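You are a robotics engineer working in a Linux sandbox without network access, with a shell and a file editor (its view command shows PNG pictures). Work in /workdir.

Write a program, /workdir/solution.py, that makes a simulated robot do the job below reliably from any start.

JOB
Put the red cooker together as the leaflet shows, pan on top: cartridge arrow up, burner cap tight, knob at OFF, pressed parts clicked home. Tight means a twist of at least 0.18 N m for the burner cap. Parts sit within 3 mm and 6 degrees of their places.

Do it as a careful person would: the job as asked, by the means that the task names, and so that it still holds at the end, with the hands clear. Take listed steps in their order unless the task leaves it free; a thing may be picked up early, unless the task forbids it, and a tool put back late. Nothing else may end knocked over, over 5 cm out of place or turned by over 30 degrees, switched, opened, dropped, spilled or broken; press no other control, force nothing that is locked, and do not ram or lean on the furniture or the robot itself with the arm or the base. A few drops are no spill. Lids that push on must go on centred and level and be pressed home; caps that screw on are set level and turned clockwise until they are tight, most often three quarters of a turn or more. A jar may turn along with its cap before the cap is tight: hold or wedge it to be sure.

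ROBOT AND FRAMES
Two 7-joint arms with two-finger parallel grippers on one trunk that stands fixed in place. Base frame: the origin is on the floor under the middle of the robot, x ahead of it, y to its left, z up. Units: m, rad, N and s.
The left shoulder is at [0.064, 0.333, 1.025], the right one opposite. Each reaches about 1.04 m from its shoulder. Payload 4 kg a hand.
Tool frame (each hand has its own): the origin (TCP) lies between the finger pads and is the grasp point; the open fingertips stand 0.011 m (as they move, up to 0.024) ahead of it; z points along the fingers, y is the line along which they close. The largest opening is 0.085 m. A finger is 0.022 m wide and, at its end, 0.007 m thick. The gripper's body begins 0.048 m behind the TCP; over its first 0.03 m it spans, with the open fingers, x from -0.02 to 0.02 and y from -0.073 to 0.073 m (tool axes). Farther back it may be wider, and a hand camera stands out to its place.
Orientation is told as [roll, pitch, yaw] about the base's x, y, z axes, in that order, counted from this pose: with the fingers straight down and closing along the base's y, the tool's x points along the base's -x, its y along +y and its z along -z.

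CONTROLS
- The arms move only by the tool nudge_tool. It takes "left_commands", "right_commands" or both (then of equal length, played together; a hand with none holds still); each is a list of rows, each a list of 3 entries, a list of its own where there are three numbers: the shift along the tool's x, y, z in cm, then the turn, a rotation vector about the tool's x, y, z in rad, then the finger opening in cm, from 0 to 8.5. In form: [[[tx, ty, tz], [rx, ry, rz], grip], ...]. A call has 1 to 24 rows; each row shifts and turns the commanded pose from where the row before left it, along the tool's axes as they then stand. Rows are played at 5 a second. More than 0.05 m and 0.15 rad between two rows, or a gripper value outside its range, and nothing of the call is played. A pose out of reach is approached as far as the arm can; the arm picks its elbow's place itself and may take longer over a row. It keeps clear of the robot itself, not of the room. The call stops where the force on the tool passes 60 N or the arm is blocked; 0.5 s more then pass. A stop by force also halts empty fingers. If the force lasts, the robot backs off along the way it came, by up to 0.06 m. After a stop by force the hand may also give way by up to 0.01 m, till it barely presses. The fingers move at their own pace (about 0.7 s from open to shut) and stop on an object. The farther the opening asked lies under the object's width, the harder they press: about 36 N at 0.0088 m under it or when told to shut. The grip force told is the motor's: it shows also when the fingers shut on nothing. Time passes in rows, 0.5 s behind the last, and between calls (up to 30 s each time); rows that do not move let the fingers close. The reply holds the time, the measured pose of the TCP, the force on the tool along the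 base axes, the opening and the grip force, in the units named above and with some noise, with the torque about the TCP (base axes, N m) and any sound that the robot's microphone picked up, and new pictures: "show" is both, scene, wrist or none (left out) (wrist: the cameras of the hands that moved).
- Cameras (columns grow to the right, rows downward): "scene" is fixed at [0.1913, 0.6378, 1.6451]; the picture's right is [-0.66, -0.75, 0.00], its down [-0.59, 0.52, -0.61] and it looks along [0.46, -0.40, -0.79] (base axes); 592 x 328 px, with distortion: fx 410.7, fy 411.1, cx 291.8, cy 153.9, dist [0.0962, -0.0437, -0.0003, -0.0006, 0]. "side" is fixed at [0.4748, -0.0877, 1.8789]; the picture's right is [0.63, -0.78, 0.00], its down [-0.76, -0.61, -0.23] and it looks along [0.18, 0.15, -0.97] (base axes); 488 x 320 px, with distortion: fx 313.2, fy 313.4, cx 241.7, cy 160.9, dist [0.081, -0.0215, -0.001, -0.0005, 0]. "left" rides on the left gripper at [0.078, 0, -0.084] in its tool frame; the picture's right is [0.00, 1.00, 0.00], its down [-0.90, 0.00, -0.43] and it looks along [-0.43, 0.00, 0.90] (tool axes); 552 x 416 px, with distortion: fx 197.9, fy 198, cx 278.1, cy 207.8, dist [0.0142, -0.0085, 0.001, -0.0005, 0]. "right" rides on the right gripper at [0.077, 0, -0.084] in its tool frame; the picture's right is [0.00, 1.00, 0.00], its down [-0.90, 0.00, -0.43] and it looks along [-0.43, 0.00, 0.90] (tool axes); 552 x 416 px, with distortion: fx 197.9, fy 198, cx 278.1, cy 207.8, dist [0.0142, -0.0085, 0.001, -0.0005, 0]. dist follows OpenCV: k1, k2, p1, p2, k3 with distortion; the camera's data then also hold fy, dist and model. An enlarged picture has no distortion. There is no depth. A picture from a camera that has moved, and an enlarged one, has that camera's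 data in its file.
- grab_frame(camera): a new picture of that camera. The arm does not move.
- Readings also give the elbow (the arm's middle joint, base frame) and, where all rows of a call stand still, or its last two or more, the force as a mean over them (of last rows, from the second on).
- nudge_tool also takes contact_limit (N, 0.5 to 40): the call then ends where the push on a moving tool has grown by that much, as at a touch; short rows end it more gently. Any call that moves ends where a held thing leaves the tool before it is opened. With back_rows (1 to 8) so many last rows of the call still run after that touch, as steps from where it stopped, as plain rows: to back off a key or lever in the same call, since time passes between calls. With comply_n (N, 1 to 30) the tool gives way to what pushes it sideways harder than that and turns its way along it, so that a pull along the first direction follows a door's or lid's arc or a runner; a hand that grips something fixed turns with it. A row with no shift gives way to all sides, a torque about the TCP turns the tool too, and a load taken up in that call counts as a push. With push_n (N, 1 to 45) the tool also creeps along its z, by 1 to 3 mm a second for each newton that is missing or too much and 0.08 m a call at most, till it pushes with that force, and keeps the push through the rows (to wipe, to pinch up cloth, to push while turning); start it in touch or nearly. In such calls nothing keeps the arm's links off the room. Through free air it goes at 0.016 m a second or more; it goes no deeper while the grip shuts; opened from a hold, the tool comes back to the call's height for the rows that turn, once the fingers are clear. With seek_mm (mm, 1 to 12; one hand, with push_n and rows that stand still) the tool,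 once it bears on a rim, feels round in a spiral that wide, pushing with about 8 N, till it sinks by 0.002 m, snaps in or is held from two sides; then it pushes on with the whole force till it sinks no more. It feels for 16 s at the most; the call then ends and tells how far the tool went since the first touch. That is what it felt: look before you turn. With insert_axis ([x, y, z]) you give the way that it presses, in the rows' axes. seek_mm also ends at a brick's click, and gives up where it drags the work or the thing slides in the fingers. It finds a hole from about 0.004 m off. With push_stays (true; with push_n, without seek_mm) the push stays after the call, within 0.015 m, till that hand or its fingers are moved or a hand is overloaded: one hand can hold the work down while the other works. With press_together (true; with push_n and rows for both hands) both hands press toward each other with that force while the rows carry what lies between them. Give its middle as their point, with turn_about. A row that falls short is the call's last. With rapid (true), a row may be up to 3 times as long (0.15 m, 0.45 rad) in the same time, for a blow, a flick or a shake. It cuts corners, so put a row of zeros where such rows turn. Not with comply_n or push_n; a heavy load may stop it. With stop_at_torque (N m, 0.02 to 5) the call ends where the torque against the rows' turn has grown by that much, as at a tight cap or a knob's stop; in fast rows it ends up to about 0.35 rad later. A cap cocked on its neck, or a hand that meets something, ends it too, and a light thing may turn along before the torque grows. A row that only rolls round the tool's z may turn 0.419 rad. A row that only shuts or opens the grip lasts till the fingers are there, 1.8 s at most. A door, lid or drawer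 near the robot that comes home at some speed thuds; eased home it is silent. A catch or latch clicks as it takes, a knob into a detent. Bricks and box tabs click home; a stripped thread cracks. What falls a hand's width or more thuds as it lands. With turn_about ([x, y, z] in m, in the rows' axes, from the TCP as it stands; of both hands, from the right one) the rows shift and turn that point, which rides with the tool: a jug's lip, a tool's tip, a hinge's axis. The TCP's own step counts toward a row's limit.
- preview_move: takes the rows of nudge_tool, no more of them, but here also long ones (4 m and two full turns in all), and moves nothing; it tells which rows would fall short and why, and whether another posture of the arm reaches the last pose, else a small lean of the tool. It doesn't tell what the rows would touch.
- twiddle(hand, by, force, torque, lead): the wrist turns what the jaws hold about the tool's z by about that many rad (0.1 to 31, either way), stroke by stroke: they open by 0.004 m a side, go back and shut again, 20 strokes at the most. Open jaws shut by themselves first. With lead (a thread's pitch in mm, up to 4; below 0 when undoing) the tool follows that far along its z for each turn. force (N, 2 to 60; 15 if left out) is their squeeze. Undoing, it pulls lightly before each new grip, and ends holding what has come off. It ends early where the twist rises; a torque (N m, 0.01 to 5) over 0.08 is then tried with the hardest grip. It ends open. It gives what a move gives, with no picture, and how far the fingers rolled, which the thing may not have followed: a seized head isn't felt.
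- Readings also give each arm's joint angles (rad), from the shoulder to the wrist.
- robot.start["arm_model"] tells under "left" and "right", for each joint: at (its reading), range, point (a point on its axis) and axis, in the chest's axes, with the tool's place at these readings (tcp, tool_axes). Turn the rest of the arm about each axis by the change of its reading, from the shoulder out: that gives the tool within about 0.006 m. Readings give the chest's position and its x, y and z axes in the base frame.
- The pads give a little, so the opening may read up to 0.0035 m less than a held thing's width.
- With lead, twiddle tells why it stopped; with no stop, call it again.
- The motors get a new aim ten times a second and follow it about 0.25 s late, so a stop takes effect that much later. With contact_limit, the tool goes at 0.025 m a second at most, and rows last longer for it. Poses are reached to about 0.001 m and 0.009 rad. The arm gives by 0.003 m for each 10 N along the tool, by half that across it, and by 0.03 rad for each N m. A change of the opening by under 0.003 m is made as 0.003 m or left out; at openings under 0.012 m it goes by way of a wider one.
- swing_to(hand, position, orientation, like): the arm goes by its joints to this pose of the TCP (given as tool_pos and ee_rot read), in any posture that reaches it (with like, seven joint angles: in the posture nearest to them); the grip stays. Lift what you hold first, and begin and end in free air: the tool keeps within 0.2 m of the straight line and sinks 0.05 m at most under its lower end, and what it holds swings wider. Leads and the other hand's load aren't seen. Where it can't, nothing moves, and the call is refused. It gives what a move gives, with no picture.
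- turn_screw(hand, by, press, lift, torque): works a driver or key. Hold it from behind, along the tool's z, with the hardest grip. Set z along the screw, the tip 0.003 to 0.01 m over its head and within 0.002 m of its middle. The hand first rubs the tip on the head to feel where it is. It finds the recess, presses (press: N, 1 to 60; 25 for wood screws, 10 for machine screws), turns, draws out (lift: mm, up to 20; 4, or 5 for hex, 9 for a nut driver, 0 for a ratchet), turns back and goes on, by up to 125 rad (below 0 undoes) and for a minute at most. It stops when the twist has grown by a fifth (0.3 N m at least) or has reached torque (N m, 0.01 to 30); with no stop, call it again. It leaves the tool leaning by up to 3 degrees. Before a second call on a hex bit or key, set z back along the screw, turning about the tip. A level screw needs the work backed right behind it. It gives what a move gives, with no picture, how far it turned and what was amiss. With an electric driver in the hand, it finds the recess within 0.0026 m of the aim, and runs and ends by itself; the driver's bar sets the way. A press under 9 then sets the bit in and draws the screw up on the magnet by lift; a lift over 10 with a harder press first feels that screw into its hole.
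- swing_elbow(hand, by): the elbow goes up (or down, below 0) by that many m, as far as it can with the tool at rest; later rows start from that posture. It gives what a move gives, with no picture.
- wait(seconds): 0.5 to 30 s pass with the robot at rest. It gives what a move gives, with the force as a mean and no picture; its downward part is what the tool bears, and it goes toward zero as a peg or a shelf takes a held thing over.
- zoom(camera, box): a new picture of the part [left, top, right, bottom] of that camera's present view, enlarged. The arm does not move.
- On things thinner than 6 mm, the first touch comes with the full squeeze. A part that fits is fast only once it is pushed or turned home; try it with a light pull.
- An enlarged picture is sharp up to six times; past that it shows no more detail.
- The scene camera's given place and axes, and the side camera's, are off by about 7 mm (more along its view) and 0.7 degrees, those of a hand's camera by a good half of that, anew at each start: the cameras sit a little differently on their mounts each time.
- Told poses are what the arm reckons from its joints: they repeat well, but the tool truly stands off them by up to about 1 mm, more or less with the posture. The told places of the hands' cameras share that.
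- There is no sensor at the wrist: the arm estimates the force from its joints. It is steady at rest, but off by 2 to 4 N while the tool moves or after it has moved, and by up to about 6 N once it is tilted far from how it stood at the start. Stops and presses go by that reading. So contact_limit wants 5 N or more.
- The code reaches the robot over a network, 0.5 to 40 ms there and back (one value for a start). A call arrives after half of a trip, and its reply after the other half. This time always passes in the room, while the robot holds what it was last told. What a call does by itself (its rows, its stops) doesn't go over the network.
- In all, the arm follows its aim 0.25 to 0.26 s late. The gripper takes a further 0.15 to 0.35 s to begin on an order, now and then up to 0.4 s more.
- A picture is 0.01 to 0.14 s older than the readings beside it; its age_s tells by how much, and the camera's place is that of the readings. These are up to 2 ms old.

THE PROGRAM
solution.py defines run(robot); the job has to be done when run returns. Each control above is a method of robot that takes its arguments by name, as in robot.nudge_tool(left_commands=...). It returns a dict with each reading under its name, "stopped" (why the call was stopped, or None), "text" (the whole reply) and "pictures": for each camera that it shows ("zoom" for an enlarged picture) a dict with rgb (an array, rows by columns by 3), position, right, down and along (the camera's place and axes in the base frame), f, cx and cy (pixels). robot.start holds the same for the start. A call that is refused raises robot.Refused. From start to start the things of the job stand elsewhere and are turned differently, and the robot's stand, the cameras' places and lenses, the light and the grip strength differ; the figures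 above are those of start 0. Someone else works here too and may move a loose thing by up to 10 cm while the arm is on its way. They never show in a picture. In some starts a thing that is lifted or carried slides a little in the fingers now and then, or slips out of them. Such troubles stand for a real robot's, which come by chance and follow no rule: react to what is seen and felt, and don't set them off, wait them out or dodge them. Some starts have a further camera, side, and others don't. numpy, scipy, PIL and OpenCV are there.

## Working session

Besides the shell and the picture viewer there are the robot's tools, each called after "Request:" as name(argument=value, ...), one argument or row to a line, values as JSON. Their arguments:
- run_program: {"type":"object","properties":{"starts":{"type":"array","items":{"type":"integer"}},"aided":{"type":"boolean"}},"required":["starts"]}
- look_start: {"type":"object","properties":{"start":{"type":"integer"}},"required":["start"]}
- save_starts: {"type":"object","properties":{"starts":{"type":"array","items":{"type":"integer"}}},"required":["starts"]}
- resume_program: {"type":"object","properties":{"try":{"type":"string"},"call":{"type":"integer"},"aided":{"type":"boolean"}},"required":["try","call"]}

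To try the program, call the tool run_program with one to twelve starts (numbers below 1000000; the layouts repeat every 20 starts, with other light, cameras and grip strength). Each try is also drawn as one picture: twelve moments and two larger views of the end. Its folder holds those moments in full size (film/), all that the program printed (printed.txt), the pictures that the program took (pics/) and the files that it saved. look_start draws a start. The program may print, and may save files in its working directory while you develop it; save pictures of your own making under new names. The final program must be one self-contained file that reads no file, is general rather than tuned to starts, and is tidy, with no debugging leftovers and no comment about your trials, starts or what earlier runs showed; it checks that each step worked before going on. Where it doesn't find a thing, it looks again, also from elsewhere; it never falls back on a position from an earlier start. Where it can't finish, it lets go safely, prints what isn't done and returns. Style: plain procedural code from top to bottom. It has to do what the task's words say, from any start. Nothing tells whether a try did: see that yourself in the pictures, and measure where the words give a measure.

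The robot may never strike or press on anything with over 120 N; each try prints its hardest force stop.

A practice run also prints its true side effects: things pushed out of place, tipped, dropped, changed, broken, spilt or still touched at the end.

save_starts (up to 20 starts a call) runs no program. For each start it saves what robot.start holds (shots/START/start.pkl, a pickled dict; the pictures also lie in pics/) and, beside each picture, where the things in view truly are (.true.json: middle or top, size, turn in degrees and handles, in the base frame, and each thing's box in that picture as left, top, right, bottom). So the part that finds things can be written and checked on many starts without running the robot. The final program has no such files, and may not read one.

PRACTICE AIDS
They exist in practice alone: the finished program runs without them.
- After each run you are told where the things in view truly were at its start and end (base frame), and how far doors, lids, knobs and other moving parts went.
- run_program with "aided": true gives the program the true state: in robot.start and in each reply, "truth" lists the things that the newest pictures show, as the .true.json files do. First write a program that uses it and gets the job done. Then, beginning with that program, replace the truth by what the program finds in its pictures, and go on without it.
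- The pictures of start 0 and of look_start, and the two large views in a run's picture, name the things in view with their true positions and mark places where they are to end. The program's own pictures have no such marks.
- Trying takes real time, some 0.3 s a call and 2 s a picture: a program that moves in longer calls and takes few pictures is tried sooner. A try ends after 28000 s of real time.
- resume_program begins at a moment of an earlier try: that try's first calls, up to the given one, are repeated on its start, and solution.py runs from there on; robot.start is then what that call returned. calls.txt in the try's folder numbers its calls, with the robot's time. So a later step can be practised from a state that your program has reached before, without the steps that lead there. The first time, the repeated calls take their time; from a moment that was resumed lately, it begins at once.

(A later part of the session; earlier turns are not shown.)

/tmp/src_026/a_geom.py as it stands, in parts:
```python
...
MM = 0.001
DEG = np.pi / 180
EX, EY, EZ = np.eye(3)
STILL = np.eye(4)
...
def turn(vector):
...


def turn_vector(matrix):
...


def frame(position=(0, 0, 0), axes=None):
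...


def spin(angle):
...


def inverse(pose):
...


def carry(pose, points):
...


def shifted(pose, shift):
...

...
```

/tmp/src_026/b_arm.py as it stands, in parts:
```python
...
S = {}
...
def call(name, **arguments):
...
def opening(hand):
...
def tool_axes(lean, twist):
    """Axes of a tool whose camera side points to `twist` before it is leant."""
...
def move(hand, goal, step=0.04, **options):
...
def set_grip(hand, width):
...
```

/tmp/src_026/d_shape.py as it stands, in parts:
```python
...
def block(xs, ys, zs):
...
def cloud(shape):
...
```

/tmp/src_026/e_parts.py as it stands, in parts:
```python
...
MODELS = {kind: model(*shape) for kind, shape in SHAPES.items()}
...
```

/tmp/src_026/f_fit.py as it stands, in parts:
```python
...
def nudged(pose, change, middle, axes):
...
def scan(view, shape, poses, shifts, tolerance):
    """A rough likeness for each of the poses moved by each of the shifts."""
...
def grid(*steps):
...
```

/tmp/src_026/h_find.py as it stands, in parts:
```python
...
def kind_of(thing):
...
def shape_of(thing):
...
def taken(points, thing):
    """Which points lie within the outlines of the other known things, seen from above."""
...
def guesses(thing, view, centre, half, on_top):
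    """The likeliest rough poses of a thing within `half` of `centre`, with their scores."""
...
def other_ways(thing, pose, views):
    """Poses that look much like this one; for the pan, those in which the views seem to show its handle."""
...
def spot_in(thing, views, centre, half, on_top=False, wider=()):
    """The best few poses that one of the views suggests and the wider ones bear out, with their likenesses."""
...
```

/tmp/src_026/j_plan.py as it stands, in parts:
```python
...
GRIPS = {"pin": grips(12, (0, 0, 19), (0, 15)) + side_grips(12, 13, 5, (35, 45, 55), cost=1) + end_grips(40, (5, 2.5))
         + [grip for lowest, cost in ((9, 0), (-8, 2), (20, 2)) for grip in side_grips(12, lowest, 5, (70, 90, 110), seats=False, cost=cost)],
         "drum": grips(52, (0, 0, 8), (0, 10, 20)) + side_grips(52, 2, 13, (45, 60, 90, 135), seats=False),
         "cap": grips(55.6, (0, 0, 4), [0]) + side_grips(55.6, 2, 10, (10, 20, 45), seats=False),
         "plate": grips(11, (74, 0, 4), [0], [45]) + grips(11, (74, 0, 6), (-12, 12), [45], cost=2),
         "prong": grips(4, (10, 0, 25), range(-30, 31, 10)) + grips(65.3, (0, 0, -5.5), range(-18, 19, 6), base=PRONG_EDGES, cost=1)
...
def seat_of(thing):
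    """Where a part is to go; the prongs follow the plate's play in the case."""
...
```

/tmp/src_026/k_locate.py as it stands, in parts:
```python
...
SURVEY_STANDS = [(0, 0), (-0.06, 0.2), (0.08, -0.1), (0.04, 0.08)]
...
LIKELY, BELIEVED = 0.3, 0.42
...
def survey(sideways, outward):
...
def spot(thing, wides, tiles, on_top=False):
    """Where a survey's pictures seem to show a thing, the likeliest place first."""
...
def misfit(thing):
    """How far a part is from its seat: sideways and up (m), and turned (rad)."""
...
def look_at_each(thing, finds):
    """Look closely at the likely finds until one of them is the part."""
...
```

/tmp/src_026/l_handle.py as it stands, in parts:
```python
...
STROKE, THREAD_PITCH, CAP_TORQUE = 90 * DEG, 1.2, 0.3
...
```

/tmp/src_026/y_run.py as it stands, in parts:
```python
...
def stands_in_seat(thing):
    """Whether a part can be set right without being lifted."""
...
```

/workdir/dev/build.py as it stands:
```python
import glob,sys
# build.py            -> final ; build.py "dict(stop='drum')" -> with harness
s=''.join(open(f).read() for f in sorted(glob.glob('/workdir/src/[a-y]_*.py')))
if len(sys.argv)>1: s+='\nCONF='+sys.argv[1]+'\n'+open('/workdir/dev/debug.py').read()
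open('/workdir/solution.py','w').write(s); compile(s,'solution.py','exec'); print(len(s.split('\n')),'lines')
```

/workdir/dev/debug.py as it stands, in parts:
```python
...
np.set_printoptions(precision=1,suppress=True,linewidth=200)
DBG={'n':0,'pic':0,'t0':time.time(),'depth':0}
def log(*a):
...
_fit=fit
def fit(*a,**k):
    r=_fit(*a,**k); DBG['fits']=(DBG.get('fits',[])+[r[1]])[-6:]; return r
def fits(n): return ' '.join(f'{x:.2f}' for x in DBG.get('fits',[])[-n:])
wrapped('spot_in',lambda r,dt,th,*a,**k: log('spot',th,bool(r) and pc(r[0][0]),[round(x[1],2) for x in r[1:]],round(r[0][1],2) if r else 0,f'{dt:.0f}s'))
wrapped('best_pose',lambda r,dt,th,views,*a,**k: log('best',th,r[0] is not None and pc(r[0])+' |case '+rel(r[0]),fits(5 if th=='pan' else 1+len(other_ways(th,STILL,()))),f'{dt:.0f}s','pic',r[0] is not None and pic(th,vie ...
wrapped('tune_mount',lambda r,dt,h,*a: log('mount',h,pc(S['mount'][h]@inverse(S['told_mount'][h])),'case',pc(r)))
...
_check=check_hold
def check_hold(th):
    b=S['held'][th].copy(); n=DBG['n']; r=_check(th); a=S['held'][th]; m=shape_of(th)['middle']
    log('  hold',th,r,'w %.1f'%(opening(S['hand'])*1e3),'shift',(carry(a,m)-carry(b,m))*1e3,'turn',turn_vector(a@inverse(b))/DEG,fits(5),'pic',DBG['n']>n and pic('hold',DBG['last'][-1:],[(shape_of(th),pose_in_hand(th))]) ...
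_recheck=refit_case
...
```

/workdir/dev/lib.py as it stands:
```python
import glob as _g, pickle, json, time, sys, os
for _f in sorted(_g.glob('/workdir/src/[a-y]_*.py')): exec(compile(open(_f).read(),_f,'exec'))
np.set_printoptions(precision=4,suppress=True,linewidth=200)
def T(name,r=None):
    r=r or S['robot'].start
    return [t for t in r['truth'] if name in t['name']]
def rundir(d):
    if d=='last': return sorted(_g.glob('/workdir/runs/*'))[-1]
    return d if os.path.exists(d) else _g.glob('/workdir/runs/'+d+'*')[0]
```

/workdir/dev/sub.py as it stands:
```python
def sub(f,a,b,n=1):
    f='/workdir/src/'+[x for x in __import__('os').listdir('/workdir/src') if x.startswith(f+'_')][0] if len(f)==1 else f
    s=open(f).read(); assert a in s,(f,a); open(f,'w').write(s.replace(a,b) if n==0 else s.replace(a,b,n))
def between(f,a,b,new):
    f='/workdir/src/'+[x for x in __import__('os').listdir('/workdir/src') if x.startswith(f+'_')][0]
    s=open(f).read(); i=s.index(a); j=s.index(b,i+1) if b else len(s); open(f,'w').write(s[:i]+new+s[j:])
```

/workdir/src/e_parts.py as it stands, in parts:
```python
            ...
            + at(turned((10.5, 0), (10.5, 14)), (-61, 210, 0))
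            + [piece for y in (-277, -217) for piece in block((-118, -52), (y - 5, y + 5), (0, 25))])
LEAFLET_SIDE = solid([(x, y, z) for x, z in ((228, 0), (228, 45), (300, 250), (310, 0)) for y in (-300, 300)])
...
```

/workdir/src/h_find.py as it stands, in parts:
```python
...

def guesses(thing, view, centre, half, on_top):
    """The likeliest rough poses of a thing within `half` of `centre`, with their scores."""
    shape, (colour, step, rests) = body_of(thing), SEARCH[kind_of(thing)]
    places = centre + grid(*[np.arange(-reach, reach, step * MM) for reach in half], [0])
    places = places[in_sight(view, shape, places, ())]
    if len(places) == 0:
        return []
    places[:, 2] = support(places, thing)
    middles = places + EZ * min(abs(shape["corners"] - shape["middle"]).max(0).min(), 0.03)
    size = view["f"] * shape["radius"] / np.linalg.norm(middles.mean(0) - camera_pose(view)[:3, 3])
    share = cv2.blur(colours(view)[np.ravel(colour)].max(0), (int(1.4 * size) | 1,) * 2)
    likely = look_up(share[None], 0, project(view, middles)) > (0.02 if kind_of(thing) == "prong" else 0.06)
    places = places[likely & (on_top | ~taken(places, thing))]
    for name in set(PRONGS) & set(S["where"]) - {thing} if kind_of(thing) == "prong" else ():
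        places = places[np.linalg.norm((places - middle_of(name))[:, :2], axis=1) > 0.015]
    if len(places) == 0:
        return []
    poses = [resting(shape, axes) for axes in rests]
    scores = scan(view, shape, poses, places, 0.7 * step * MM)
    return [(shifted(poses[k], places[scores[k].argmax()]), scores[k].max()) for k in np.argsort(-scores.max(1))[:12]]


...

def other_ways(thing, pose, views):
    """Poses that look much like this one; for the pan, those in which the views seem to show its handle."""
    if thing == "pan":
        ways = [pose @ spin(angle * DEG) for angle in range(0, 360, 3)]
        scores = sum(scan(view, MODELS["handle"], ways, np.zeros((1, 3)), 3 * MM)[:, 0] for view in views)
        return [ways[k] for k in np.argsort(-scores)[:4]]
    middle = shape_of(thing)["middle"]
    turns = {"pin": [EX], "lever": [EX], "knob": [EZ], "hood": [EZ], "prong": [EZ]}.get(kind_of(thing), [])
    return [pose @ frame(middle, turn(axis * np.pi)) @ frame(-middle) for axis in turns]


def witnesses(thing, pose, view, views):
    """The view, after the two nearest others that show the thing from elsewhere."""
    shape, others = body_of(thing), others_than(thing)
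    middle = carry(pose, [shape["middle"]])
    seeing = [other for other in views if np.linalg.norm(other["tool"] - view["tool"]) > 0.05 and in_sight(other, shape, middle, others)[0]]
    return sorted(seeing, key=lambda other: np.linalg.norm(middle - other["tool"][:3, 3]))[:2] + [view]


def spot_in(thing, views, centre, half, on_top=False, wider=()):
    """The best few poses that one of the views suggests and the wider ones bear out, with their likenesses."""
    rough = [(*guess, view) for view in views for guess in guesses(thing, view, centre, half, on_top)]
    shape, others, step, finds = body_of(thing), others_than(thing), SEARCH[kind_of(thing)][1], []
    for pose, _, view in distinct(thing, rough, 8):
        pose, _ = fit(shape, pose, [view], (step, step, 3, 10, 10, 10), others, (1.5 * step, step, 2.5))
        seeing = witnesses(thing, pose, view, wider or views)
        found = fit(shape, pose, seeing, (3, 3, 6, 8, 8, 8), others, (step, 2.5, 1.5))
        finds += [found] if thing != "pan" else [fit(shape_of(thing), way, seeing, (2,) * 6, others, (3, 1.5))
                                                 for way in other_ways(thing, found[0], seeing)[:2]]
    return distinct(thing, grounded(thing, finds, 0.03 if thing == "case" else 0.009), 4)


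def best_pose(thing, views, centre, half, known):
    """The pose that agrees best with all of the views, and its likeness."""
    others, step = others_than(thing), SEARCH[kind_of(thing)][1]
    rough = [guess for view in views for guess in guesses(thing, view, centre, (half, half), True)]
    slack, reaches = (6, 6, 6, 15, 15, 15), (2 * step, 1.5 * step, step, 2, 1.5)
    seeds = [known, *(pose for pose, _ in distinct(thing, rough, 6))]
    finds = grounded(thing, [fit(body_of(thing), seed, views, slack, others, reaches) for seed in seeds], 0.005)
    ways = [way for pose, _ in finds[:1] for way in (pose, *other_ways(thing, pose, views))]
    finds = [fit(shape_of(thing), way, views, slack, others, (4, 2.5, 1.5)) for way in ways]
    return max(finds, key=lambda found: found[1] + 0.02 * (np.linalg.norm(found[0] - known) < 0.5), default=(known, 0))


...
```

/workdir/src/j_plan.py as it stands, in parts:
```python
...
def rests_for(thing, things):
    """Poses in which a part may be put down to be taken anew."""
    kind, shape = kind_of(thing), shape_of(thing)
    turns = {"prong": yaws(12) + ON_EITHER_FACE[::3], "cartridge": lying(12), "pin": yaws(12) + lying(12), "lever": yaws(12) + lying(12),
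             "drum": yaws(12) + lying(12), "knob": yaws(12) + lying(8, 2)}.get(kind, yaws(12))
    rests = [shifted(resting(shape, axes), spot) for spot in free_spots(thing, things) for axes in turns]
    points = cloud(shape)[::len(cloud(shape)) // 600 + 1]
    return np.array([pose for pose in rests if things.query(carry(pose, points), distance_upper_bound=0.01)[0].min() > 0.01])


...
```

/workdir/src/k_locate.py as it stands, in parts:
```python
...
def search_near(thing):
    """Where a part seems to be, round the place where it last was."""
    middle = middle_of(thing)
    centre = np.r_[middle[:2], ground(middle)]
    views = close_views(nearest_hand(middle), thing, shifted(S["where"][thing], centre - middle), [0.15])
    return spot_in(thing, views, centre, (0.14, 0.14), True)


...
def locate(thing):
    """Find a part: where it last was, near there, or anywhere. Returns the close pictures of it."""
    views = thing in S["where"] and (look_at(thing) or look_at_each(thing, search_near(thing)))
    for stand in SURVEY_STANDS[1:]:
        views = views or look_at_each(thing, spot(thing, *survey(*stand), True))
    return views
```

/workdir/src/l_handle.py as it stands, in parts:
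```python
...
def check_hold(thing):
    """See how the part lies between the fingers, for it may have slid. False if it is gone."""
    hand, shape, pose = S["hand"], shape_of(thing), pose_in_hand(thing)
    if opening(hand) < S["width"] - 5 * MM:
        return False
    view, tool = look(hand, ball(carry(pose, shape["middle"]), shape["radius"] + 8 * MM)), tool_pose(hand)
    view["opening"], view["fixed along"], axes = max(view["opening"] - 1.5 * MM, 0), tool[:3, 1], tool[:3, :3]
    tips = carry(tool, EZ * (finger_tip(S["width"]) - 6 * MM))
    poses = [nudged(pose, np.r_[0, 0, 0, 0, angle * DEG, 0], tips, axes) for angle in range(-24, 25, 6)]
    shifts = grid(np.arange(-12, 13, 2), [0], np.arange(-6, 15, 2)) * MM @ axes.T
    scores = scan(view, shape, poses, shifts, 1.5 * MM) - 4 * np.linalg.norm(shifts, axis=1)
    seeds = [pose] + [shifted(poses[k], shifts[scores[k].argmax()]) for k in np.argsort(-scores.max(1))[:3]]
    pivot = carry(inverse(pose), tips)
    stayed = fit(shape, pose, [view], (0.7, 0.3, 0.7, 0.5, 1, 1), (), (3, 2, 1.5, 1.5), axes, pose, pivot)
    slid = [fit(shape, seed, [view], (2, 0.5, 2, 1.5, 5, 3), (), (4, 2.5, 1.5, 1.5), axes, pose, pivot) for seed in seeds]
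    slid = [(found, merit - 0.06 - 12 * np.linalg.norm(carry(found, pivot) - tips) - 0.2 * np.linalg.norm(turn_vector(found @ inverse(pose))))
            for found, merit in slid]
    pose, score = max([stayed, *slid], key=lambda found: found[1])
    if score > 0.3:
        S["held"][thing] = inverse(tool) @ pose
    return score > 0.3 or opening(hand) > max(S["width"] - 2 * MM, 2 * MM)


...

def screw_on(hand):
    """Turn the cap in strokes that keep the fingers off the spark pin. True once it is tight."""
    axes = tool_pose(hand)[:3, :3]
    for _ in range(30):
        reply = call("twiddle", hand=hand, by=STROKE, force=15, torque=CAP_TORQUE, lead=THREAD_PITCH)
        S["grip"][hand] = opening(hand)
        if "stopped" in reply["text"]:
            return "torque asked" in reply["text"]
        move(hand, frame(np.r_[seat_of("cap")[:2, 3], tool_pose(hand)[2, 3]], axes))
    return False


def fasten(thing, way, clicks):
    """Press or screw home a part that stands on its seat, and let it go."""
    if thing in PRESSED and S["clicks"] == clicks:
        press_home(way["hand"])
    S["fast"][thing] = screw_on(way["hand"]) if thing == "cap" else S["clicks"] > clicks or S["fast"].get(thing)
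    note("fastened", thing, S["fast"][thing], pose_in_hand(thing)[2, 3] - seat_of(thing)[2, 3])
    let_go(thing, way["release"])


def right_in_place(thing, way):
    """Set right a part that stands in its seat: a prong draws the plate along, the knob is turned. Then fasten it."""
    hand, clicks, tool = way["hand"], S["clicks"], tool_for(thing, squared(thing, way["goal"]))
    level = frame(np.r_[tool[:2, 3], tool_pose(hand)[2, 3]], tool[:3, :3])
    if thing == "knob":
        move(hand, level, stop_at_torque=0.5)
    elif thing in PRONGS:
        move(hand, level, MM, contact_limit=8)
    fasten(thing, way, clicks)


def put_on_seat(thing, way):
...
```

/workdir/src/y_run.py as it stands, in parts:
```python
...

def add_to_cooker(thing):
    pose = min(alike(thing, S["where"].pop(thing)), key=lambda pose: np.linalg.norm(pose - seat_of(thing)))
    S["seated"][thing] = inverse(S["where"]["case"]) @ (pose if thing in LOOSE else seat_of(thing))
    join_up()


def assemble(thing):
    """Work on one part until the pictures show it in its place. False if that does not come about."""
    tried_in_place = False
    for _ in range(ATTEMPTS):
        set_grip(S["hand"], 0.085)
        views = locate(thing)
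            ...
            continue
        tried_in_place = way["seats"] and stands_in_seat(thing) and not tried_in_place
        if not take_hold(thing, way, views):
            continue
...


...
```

```bash
cd /workdir; cat dev/hold.py; cat > /tmp/e.py <<'E'
exec(open('/workdir/dev/sub.py').read())
# A holders
sub('e','''for y in (-277, -217) for piece in block((-118, -52), (y - 5, y + 5), (0, 25))])''','''for y in (-279, -214) for piece in block((-124, -48), (y - 6, y + 6), (0, 36))])''')
# B rests
sub('j','''    points = cloud(shape)[::len(cloud(shape)) // 600 + 1]
    return np.array([pose for pose in rests if things.query(carry(pose, points), distance_upper_bound=0.01)[0].min() > 0.01])''',
'''    points, footprints = cloud(shape)[::len(cloud(shape)) // 600 + 1], cKDTree(things.data[::5, :2])
    return np.array([pose for pose in rests if footprints.query(carry(pose, points)[:, :2], distance_upper_bound=0.012)[0].min() > 0.012])''')
# C hold
between('l','    poses = [nudged(pose, np.r_[0, 0, 0, 0, angle','    pose, score = max([stayed','''    pivot, shifts = carry(inverse(pose), tips), grid(np.arange(-12, 13, 2), [0], np.arange(-6, 15, 2)) * MM @ axes.T
    stayed, slid = fit(shape, pose, [view], (0.7, 0.3, 0.7, 0.5, 1, 1), (), (3, 2, 1.5, 1.5), axes, pose, pivot), []
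    for angle in range(-18, 19, 6) if stayed[1] > BELIEVED else range(-72, 73, 6):
        tilted = nudged(pose, np.r_[0, 0, 0, 0, angle * DEG, 0], tips, axes)
        scores = scan(view, shape, [tilted], shifts, 1.5 * MM)[0] - 4 * np.linalg.norm(shifts, axis=1)
        for seed in [shifted(tilted, shifts[scores.argmax()])] + [pose] * (angle == 0):
            found, merit = fit(shape, seed, [view], (2, 0.5, 2, 1.5, 5, 3), (), (4, 2.5, 1.5, 1.5), axes, tilted, pivot)
            slide, tilt = np.linalg.norm(carry(found, pivot) - tips), np.linalg.norm(turn_vector(found @ inverse(pose)))
            slid.append((found, merit - 0.06 - 12 * slide - min(0.2 * tilt, 0.1)))
''')
# D pan
between('h','def other_ways','def witnesses','''def ways_round(thing, pose, views):
    """The pose and any that looks much like it; for the pan, the one in which the views show its handle best."""
    if thing == "pan":
        ways = [pose @ spin(angle * DEG) for angle in range(0, 360, 3)]
        return [ways[np.argmax(sum(scan(view, MODELS["handle"], ways, np.zeros((1, 3)), 3 * MM) for view in views))]]
    middle = shape_of(thing)["middle"]
    turns = {"pin": [EX], "lever": [EX], "knob": [EZ], "hood": [EZ], "prong": [EZ]}.get(kind_of(thing), [])
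    return [pose] + [pose @ frame(middle, turn(axis * np.pi)) @ frame(-middle) for axis in turns]


''')
sub('h','''        finds += [found] if thing != "pan" else [fit(shape_of(thing), way, seeing, (2,) * 6, others, (3, 1.5))
                                                 for way in other_ways(thing, found[0], seeing)[:2]]
''','''        if thing == "pan":
            found = fit(shape_of(thing), ways_round(thing, found[0], seeing)[0], seeing, (2,) * 6, others, (3, 1.5))
        finds.append(found)
''')
sub('h','for way in (pose, *other_ways(thing, pose, views))]','for way in ways_round(thing, pose, views)]')
# E search order
sub('h','''def guesses(thing, view, centre, half, on_top):
    """The likeliest rough poses of a thing within `half` of `centre`, with their scores."""''','''def guesses(thing, view, centre, half, on_top):
    """The likeliest rough poses of a thing within `half` of `centre`, on top of other things or not, with their scores."""''')
sub('h','places[likely & (on_top | ~taken(places, thing))]','places[likely & np.isin(taken(places, thing), on_top)]')
sub('h','guesses(thing, view, centre, (half, half), True)','guesses(thing, view, centre, (half, half), (False, True))')
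sub('k','''    return spot_in(thing, views, centre, (0.14, 0.14), True)''','''    return [find for on_top in (False, True) for find in spot_in(thing, views, centre, (0.14, 0.14), on_top)]''')
sub('k','''    for stand in SURVEY_STANDS[1:]:
        views = views or look_at_each(thing, spot(thing, *survey(*stand), True))
    return views''','''    for stand in SURVEY_STANDS[1:]:
        if not views:
            pictures = survey(*stand)
            views = look_at_each(thing, spot(thing, *pictures)) or look_at_each(thing, spot(thing, *pictures, True))
    return views''')
sub('k','"""Where a part seems to be, round the place where it last was."""','"""Where a part seems to be, round the place where it last was; open ground comes first."""')
# F cap
between('l','def screw_on','def fasten','''def stroke_pose():
    """Where the tool begins each stroke on the cap, so that the fingers stay off the spark pin."""
    return seat_of("cap") @ frame(GRIPS["cap"][0]["pose"][:3, 3], tool_axes(np.zeros(3), STROKE / 2))


def screw_on(hand):
    """Turn the cap stroke by stroke. True once it is tight."""
    for _ in range(30):
        reply = call("twiddle", hand=hand, by=STROKE, force=15, torque=CAP_TORQUE, lead=THREAD_PITCH)
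        S["grip"][hand] = opening(hand)
        if "stopped" in reply["text"]:
            return "torque asked" in reply["text"]
        move(hand, stroke_pose())
    return False


''')
sub('l','''        move(hand, level, MM, contact_limit=8)
''','''        move(hand, level, MM, contact_limit=8)
    elif thing == "cap":
        set_grip(hand, way["release"])
''')
sub('y','''def add_to_cooker''','''def holds_to_case(thing):
    """Whether lifting the part would take the case along."""
    return bool(S["fast"].get(thing)) or (thing == "cap" and misfit(thing)[1] < 2.5 * MM)


def add_to_cooker''')
sub('y','''        tried_in_place = way["seats"] and stands_in_seat(thing) and not tried_in_place
''','''        tried_in_place = stands_in_seat(thing) and (holds_to_case(thing) or not tried_in_place)
        if tried_in_place and thing == "cap":
            way.update(pick=stroke_pose(), grip=GRIPS["cap"][0])
''')
sub('/workdir/dev/debug.py',"fits(5 if th=='pan' else 1+len(other_ways(th,STILL,())))","fits(1 if th=='pan' else len(ways_round(th,STILL,())))")
sub('/workdir/dev/debug.py',"fits(5),'pic',DBG['n']>n","DBG.get('stayed'),'%.2f'%max(DBG['allfits'][k0:] or [0]),'pic',DBG['n']>n")
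sub('/workdir/dev/debug.py',"n=DBG['n']; r=_check(th);","n=DBG['n']; k0=len(DBG['allfits']); r=_check(th); DBG['stayed']='%.2f'%(DBG['allfits'][k0:] or [0])[0];")
sub('/workdir/dev/debug.py',"r=_fit(*a,**k); DBG['fits']","r=_fit(*a,**k); DBG['allfits'].append(r[1]); DBG['fits']")
sub('/workdir/dev/debug.py',"'depth':0}","'depth':0,'allfits':[]}")
E
python3 /tmp/e.py; grep -n "other_ways" -r src dev; time python3 dev/holds.py 026 pin drum cap plate prong cartridge hood lever knob pan | cut -c1-130
```

```text
exec(open('/workdir/dev/rv.py').read())
def hold(run,n,th,h0=None,show=True):
    v=rv(run,n); held=S['held'][th] if h0 is None else h0
    S['hand']=v['hand']; S['held'][th]=held; g=globals()
    g['look']=lambda h,p: dict(v); g['tool_pose']=lambda h: v['tool']; g['opening']=lambda h: v['opening']
    L=[]; f0=fit
    def f(*a,**k):
        r=f0(*a,**k); L.append(r); return r
    g['fit']=f; r=check_hold(th); g['fit']=f0
    if show:
        for P,sc in L: print(n,round(sc,2),ps(inverse(v['tool']@held)@P))
    return held,over(v,[(shape_of(th),pose_in_hand(th))],n)
dev/t3.py:26:        alt=[round(fit(MODELS[th],w,vs,(3,3,3,5,5,5),others_than(th))[1],2) for w in other_ways(th,Q)]
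026_240 355 prong 4 old [ 0.7 -0.9  2.3] [1.  0.8 0. ] new [ 0.7 -0.9  2.3] [1.  0.8 0. ] 0.58 0.54 0.62 0.62 0.62 0.62 0.55 0.49 
026_240 458 lever old [-0.4  0.   1. ] [-0.1  4.7  0.7] new [-0.2  0.   0. ] [-0.   0.2  0.2] 0.61 0.47 0.61 0.61 0.64 0.64 0.70 0
026_240 549 pan old [-1.8 -0.1  0.1] [-0.1  0.1  0.8] new [-1.7 -0.1  0.1] [-0.1  0.1  0.7] 0.57 0.20 0.21 0.33 0.58 0.58 0.38 0.3
026_241 61 pin old [1.  0.7 0.7] [-0.9 -0.2  4. ] new [1.  0.7 0.7] [-0.9 -0.2  4. ] 0.50 0.49 0.50 0.49 0.50 0.50 0.49 0.44 0.28
026_241 556 pan old [ 2.7 -0.7 -1.1] [ 0.7 -0.2  1.6] new [ 2.6 -0.6 -1.1] [ 0.7 -0.1  1.5] 0.57 0.23 0.20 0.58 0.58 0.58 0.51 0.3
026_244 469 lever old [ 0.9  0.1 -1.2] [0.1 1.3 0.4] new [ 1.   0.2 -1.2] [0.1 1.4 0.4] 0.39 0.21 0.17 0.14 0.16 0.15 0.21 0.21 0.
026_244 560 pan old [ 1.5 -2.1  1.3] [-0.7 -0.9 -1.8] new [ 1.5 -2.1  1.4] [-0.7 -0.9 -1.8] 0.44 0.20 0.35 0.57 0.41 0.53 0.44 0.2
026_245 62 pin old [0.1 0.  0.1] [-0.   0.1 -0. ] new [0.1 0.  0.1] [-0.   0.1 -0. ] 0.38 0.24 0.23 0.20 0.20 0.20 0.24 0.23 0.24 
026_245 195 cap old [-0.3 -0.  -0.5] [-0.  -5.3 -0.2] new [-0.6  0.   0.1] [ 0.1 -8.6  0.1] 0.54 0.64 0.64 0.63 0.64 0.64 0.36 0.3
026_245 198 cap old [0.7 0.1 1.3] [ 0.1  9.  -0.3] new [0.7 0.1 1.3] [ 0.1  9.1 -0.1] 0.46 0.45 0.39 0.68 0.68 0.69 0.68 0.68 0.68
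026_245 429 cartridge old [-0.5  0.1  0.4] [0.8 3.2 0.2] new [-0.5  0.1  0.4] [0.8 3.3 0.2] 0.69 0.50 0.70 0.69 0.69 0.69 0.69 0.4
026_245 680 pan old [-2.1  0.1 -0.5] [-0.6 -0.7  1. ] new [-2.2  0.2 -0.5] [-0.6 -0.7  1. ] 0.58 0.12 0.15 0.36 0.58 0.58 0.30 0.2
026_245 709 pan old [ 0.8 -1.5  1.3] [-0.1 -0.9 -1.5] new [ 0.8 -1.5  1.3] [-0.1 -0.9 -1.4] 0.37 0.11 0.10 0.11 0.11 0.11 0.13 0.1
026_245 714 pan old [ 0.1 -0.3 -0.1] [-0.2  0.4 -0.2] new [ 0.1 -0.3 -0.1] [-0.2  0.4 -0.2] 0.37 0.16 0.13 0.11 0.12 0.14 0.14 0.1
026_248 90 pin old [-0.1  0.   0.1] [-0.5  0.2 -0.5] new [-0.1 -0.   0.1] [-0.5  0.2 -0.5] 0.37 0.18 0.18 0.17 0.14 0.14 0.13 0.20
026_248 427 hood old [0. 0. 0.] [0. 0. 0.] new [-25.9  -0.5 -25.9] [  0.3 -74.    0.7] 0.30 0.68 0.60 0.25 0.26 0.21 0.17 0.20 0.1
026_248 436 hood old [0. 0. 0.] [0. 0. 0.] new [0. 0. 0.] [0. 0. 0.] 0.15 0.20 0.13 0.18 0.21 0.16 0.12 0.19 0.18 0.30 0.28 0.33 0
026_248 440 hood old [0. 0. 0.] [0. 0. 0.] new [0. 0. 0.] [0. 0. 0.] 0.15 0.17 0.13 0.20 0.17 0.17 0.20 0.14 0.21 0.22 0.27 0.31 0
026_248 449 hood old [0. 0. 0.] [0. 0. 0.] new [0. 0. 0.] [0. 0. 0.] 0.21 0.22 0.16 0.15 0.18 0.13 0.15 0.20 0.11 0.20 0.24 0.32 0
026_248 451 hood old [0. 0. 0.] [0. 0. 0.] new [0. 0. 0.] [0. 0. 0.] 0.15 0.12 0.07 0.06 0.06 0.06 0.06 0.06 0.05 0.05 0.07 0.07 0
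026_248 751 pan old [-1.8  0.6  0.2] [-0.2 -0.6 -0.6] new [-1.8  0.6  0.2] [-0.2 -0.7 -0.7] 0.63 0.24 0.32 0.44 0.66 0.66 0.53 0.4
026_249 361 prong 4 old [ 0.5 -0.1 -5.1] [0.6 1.1 0.1] new [ 0.5 -0.1 -5.2] [0.6 0.9 0.1] 0.26 0.57 0.55 0.47 0.43 0.41 0.61 0.61 
026_249 450 hood old [-0.8 -0.1  4.2] [-0.1 -0.9  0.4] new [-0.9 -0.1  4.2] [-0.2 -0.9  0.3] 0.67 0.59 0.68 0.69 0.70 0.68 0.71 0.
026_249 484 lever old [ 0.3 -0.1 -1.6] [ 0.   1.  -0.1] new [ 0.3 -0.1 -1.6] [0.1 0.8 0.1] 0.55 0.56 0.56 0.55 0.63 0.63 0.57 0.59
026_250 568 pan old [-1.9 -0.1 -0.1] [-0.1  0.3  0.8] new [-1.9 -0.1 -0.1] [-0.1  0.3  0.8] 0.58 0.16 0.19 0.44 0.58 0.58 0.40 0.2
real	1m54.052s
user	1m44.744s
sys	0m8.141s
```

```bash
cd /workdir; python3 dev/best.py 026 pan | cut -c1-120; ONLY=pan python3 dev/stock.py 026_240 026_241 026_242 026_244 026_245 026_248 026_249 026_250 025_223 025_226 025_227 025_232 025_234| cut -c1-120
```

```text
240 538 pan 85.9 -385.8 0.0 0.2 0.1 -179.8 0.65 0.65 0.50 0.45 0.44 -> 85.9 -385.8 -0.0 0.3 0.1 -179.8 0.63
240 571 pan -0.4 53.7 97.4 -0.2 0.1 109.3 0.54 0.54 0.44 0.45 0.44 -> -0.4 53.7 97.4 -0.2 0.1 109.3 0.54
241 546 pan 109.8 -463.5 18.3 -15.8 32.8 -160.6 0.74 0.74 0.74 0.55 0.50 -> 109.8 -463.5 18.3 -15.8 32.8 -160.6 0.73
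241 574 pan 1.3 52.9 96.9 -0.0 0.2 109.7 0.59 0.59 0.50 0.52 0.50 -> 1.3 52.9 96.9 -0.0 0.2 109.7 0.58
242 533 pan -32.4 -464.0 19.6 24.6 32.6 -4.1 0.70 0.70 0.58 0.56 0.42 -> -32.4 -464.0 19.6 24.6 32.6 -4.1 0.69
242 561 pan -1.7 54.4 97.6 -0.1 0.2 108.5 0.58 0.69 0.58 0.58 0.54 -> -1.7 54.4 97.6 -0.1 0.2 108.5 0.67
244 550 pan 105.0 -418.2 0.6 0.3 0.0 -14.5 0.50 0.67 0.50 0.46 0.43 -> 105.0 -418.2 0.6 0.3 0.0 -14.5 0.65
244 579 pan 1.3 56.3 98.2 -0.3 -0.0 110.5 0.51 0.51 0.44 0.45 0.44 -> 1.3 56.3 98.2 -0.3 -0.0 110.5 0.51
245 669 pan -148.4 -402.8 0.2 0.2 0.1 158.5 0.50 0.67 0.52 0.50 0.48 -> -148.4 -402.8 0.3 0.2 0.1 158.5 0.66
245 699 pan 1.4 53.5 96.6 0.1 -0.2 -34.9 0.62 0.62 0.62 0.74 0.74 -> 1.3 53.7 96.7 -0.2 -0.1 109.2 0.61
245 728 pan 0.5 54.6 97.3 0.1 0.0 -105.5 0.38 0.59 0.48 0.44 0.44 -> 0.4 54.6 97.3 0.1 0.0 -105.5 0.59
245 757 pan 1.0 53.8 97.9 -0.2 0.1 110.5 0.60 0.59 0.60 0.46 0.44 -> 1.0 53.8 98.0 -0.2 0.1 110.5 0.59
248 716 pan 110.2 -413.1 -0.3 0.1 0.1 -165.0 0.44 0.65 0.46 0.49 0.44 -> 110.2 -413.0 -0.3 0.1 0.1 -165.0 0.65
248 741 pan 1.4 56.2 97.7 -0.1 -0.0 108.8 0.56 0.66 0.55 0.56 0.56 -> 1.4 56.2 97.7 -0.1 -0.0 108.8 0.64
248 767 pan 0.8 54.1 98.1 -0.1 0.1 110.2 0.68 0.68 0.68 0.57 0.54 -> 0.8 54.1 98.1 -0.1 0.0 110.2 0.66
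249 561 pan 135.0 -421.0 -0.3 0.1 0.1 -158.2 0.69 0.69 0.51 0.51 0.49 -> 135.0 -421.0 -0.3 0.1 0.1 -158.2 0.68
249 583 pan -139.8 -363.4 -0.2 -0.3 0.0 -30.8 0.33 0.67 0.67 0.47 0.47 -> -139.8 -363.4 -0.2 -0.3 0.0 -30.8 0.65
249 614 pan 1.4 55.1 98.3 -0.1 0.1 109.9 0.62 0.62 0.54 0.54 0.53 -> 1.4 55.1 98.3 -0.1 0.1 109.9 0.61
250 557 pan 77.5 -418.1 -0.3 0.1 0.4 178.7 0.54 0.67 0.54 0.48 0.42 -> 77.5 -418.1 -0.3 0.1 0.4 178.7 0.66
250 590 pan -0.9 53.9 98.1 -0.2 0.1 109.6 0.70 0.70 0.65 0.58 0.59 -> -0.9 53.9 98.1 -0.2 0.1 109.7 0.69
026_240 case 0.80 0.72 0.76 0.74 0.80 0.75 off 0.42 pan 0.55
026_241 case 0.82 0.76 0.81 0.74 0.79 0.68 off 0.46 pan 0.70
026_242 case 0.83 0.77 0.82 0.72 0.79 0.78 off 0.47 pan 0.64
026_244 case 0.85 0.75 0.81 0.72 0.67 0.63 off 0.45 pan 0.50
026_245 case 0.78 0.76 0.73 0.77 0.80 0.76 off 0.46 pan 0.56
026_248 case 0.83 0.79 0.82 0.76 0.75 0.75 off 0.47 pan 0.54
026_249 case 0.84 0.76 0.81 0.80 0.77 0.74 off 0.48 pan 0.64
026_250 case 0.80 0.76 0.81 0.78 0.78 0.77 off 0.44 pan 0.54
025_223 case 0.82 0.74 0.80 0.74 0.81 0.76 off 0.46 pan 0.62
025_226 case 0.84 0.71 0.82 0.81 0.79 0.72 off 0.45 pan 0.58
025_227 case 0.82 0.75 0.79 0.77 0.78 0.68 off 0.45 pan 0.54
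025_232 case 0.84 0.75 0.82 0.72 0.78 0.64 off 0.46 pan 0.57
025_234 case 0.77 0.68 0.79 0.76 0.76 0.66 off 0.45 pan 0.55
```

```bash
cd /workdir; (python3 dev/world.py 0 1 2 3 4 5 6 7 8 9 > /tmp/w1.txt 2>&1 &) ; python3 dev/world.py 10 11 12 13 14 15 16 17 18 19 > /tmp/w2.txt 2>&1; sleep 20; cat /tmp/w1.txt /tmp/w2.txt
```

```text
0 pin:r90c8(4s)>r35 drum:l0 cap:l0 plate:l0 p1:l10 p2:l0 p3:l10 p4:l13 cartridge:r75c5 hood:r12 lever:r70c12(4s)>l0 knob:l12 pan:r30
1 pin:l55c5 drum:l0 cap:l0 plate:l0 p1:l10 p2:l0 p3:l10 p4:l13 cartridge:r75c5 hood:r12c6>r12 lever:l45c8(4s)>l0 knob:r45c10>l12 pan:r3c10(2s)>r15
2 pin:l55c5 drum:l0 cap:l45c7>l0 plate:l0 p1:l10 p2:l0 p3:l10 p4:l13 cartridge:r75c5 hood:r12c6>r12 lever:r0(3s) knob:l12 pan:r30
3 pin:l70c8(4s)>r15 drum:l0 cap:l0 plate:l0 p1:l10 p2:l0 p3:l10 p4:l13 cartridge:r75c5 hood:r12c7>r12 lever:l90c16(5s)>l45c8(4s)>l0 knob:l12 pan:r15
4 pin:lE90c19(7s)>l45 drum:l0 cap:l0 plate:l0 p1:l10 p2:l0 p3:l10 p4:l13 cartridge:r75c5 hood:r12c6>r12 lever:l70c8(4s)>l0 knob:r12c3 pan:r15
5 pin:l90c15(5s)>l35 drum:l0 cap:l0 plate:l0 p1:l10 p2:l0 p3:l10 p4:l13 cartridge:r75c5 hood:r12c7>r12 lever:l55c8(3s)>l0 knob:l12 pan:r15
6 pin:rake10[ -1. -40.](6s)>l110c15(4s)>l35 drum:l0 cap:l0 plate:l0 p1:l10 p2:l0 p3:l10 p4:l13 cartridge:r75c5 hood:r12c6>r12 lever:l70c11(4s)>r0 knob:r12 pan:r30
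7 pin:l90c14(4s)>l45 drum:l0 cap:l0 plate:l0 p1:l10 p2:l0 p3:l10 p4:l13 cartridge:r75c5 hood:r0 lever:l90c23(5s)>l45c8(4s)>l0 knob:r45c8>l12 pan:r15
8 pin:l90c9(3s)>l35 drum:l0 cap:l0 plate:l0 p1:l10 p2:l0 p3:l0 p4:l13 cartridge:r75c5 hood:r12c7>r12 lever:r70c8(4s)>l0 knob:l12 pan:r30
9 pin:rake9[-1. 60.](8s)>NONE(7s) drum:l0 cap:l0 plate:l0 p1:l10 p2:l0 p3:l0 p4:l8 cartridge:l90c4 hood:r12c7>r12 lever:l55c9(3s)>l0 knob:l12 pan:r3c7(3s)>l3
10 pin:l90c9(5s)>l35 drum:l0 cap:l0 plate:l0 p1:l10 p2:l0 p3:l0 p4:l13 cartridge:r75c5 hood:r12c7>r12 lever:l70c9(4s)>l0 knob:l12 pan:r30
11 pin:r35 drum:l0 cap:l0 plate:l0 p1:l10 p2:l0 p3:l10 p4:l13 cartridge:r75c5 hood:r12c7>r12 lever:lE90c15(4s)>l45c8(4s)>l0 knob:l12 pan:r15
12 pin:rE90c10(4s)>l35 drum:l0 cap:l0 plate:l0 p1:l10 p2:l0 p3:l10 p4:l13 cartridge:r75c5 hood:r12c7>r12 lever:lE90c19(4s)>l45c8(4s)>l0 knob:l60c8>l12 pan:r15
13 pin:r35 drum:l0 cap:l45c7>l0 plate:l0 p1:l10 p2:l0 p3:l10 p4:l13 cartridge:r75c5 hood:r0 lever:lE90c15(5s)>l45c8(4s)>l0 knob:l12 pan:r3c7(3s)>r15
14 pin:rE90c10(4s)>r55c4 drum:l0 cap:l0 plate:l0 p1:l10 p2:l0 p3:l10 p4:l13 cartridge:r75c5 hood:r12c6>r12 lever:rE90c15(5s)>r45c8(4s)>r0 knob:r12c6 pan:r30c6
15 pin:l110c14(4s)>l35 drum:l0 cap:l0 plate:l0 p1:l10 p2:l0 p3:l10 p4:l13 cartridge:r75c5 hood:r12c6>r12 lever:rE90c17(5s)>l45c8(4s)>r0 knob:l12 pan:r30
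16 pin:l45 drum:l0 cap:l0 plate:l0 p1:l10 p2:l0 p3:l0 p4:l13 cartridge:l90c4 hood:r12 lever:l55c11(3s)>l0 knob:l12 pan:r30
17 pin:l90c11(4s)>l35 drum:l0 cap:l0 plate:l0 p1:l10 p2:l0 p3:l10 p4:l13 cartridge:r75c6 hood:r0 lever:l55c9(4s)>l0 knob:r12 pan:r15
18 pin:r70c9(4s)>l0 drum:l0 cap:l45c7>l0 plate:l0 p1:l10 p2:l0 p3:l10 p4:l13 cartridge:r90c4 hood:r0 lever:lE90c15(4s)>l45c8(3s)>l0 knob:l12 pan:r15
19 pin:r110c12(3s)>r35 drum:l0 cap:l0 plate:l0 p1:l10 p2:l0 p3:l0 p4:l13 cartridge:r75c5 hood:r12c7>r12 lever:lE90c17(4s)>l45c8(4s)>l0 knob:l24c4 pan:r30
```

```bash
cd /workdir; python3 dev/build.py "dict(go_on=True)"
sed -i 's/show=.False. in s or a>2 or b>3 or float(m\[3\])<0.36/show="False" in s or a>2.8 or b>3 or float(m[3])<0.33/; s/or (len(sc)>1 and abs(sc\[0\]-sc\[1\])<0.04)/or (len(sc)>1 and abs(sc[0]-sc[1])<0.04 and w[2]!="hood")/; s/ or w\[1\]==.{cl40}.$/ or (w[1]=="{cl40}" and "snap" not in s)/' dev/sm; grep -n "cl40\|hood\|2.8" dev/sm | cut -c1-80
```

```text
1944 lines
22:            show="False" in s or a>2.8 or b>3 or float(m[3])<0.33
26:            sc=[float(x) for x in re.findall(r' (0\.\d\d)(?= )',s)]; show='Fa
34:        elif w[1].startswith('{cl'): show=(w[1] in('{cl14}','{cl8}','{cl10}')
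```

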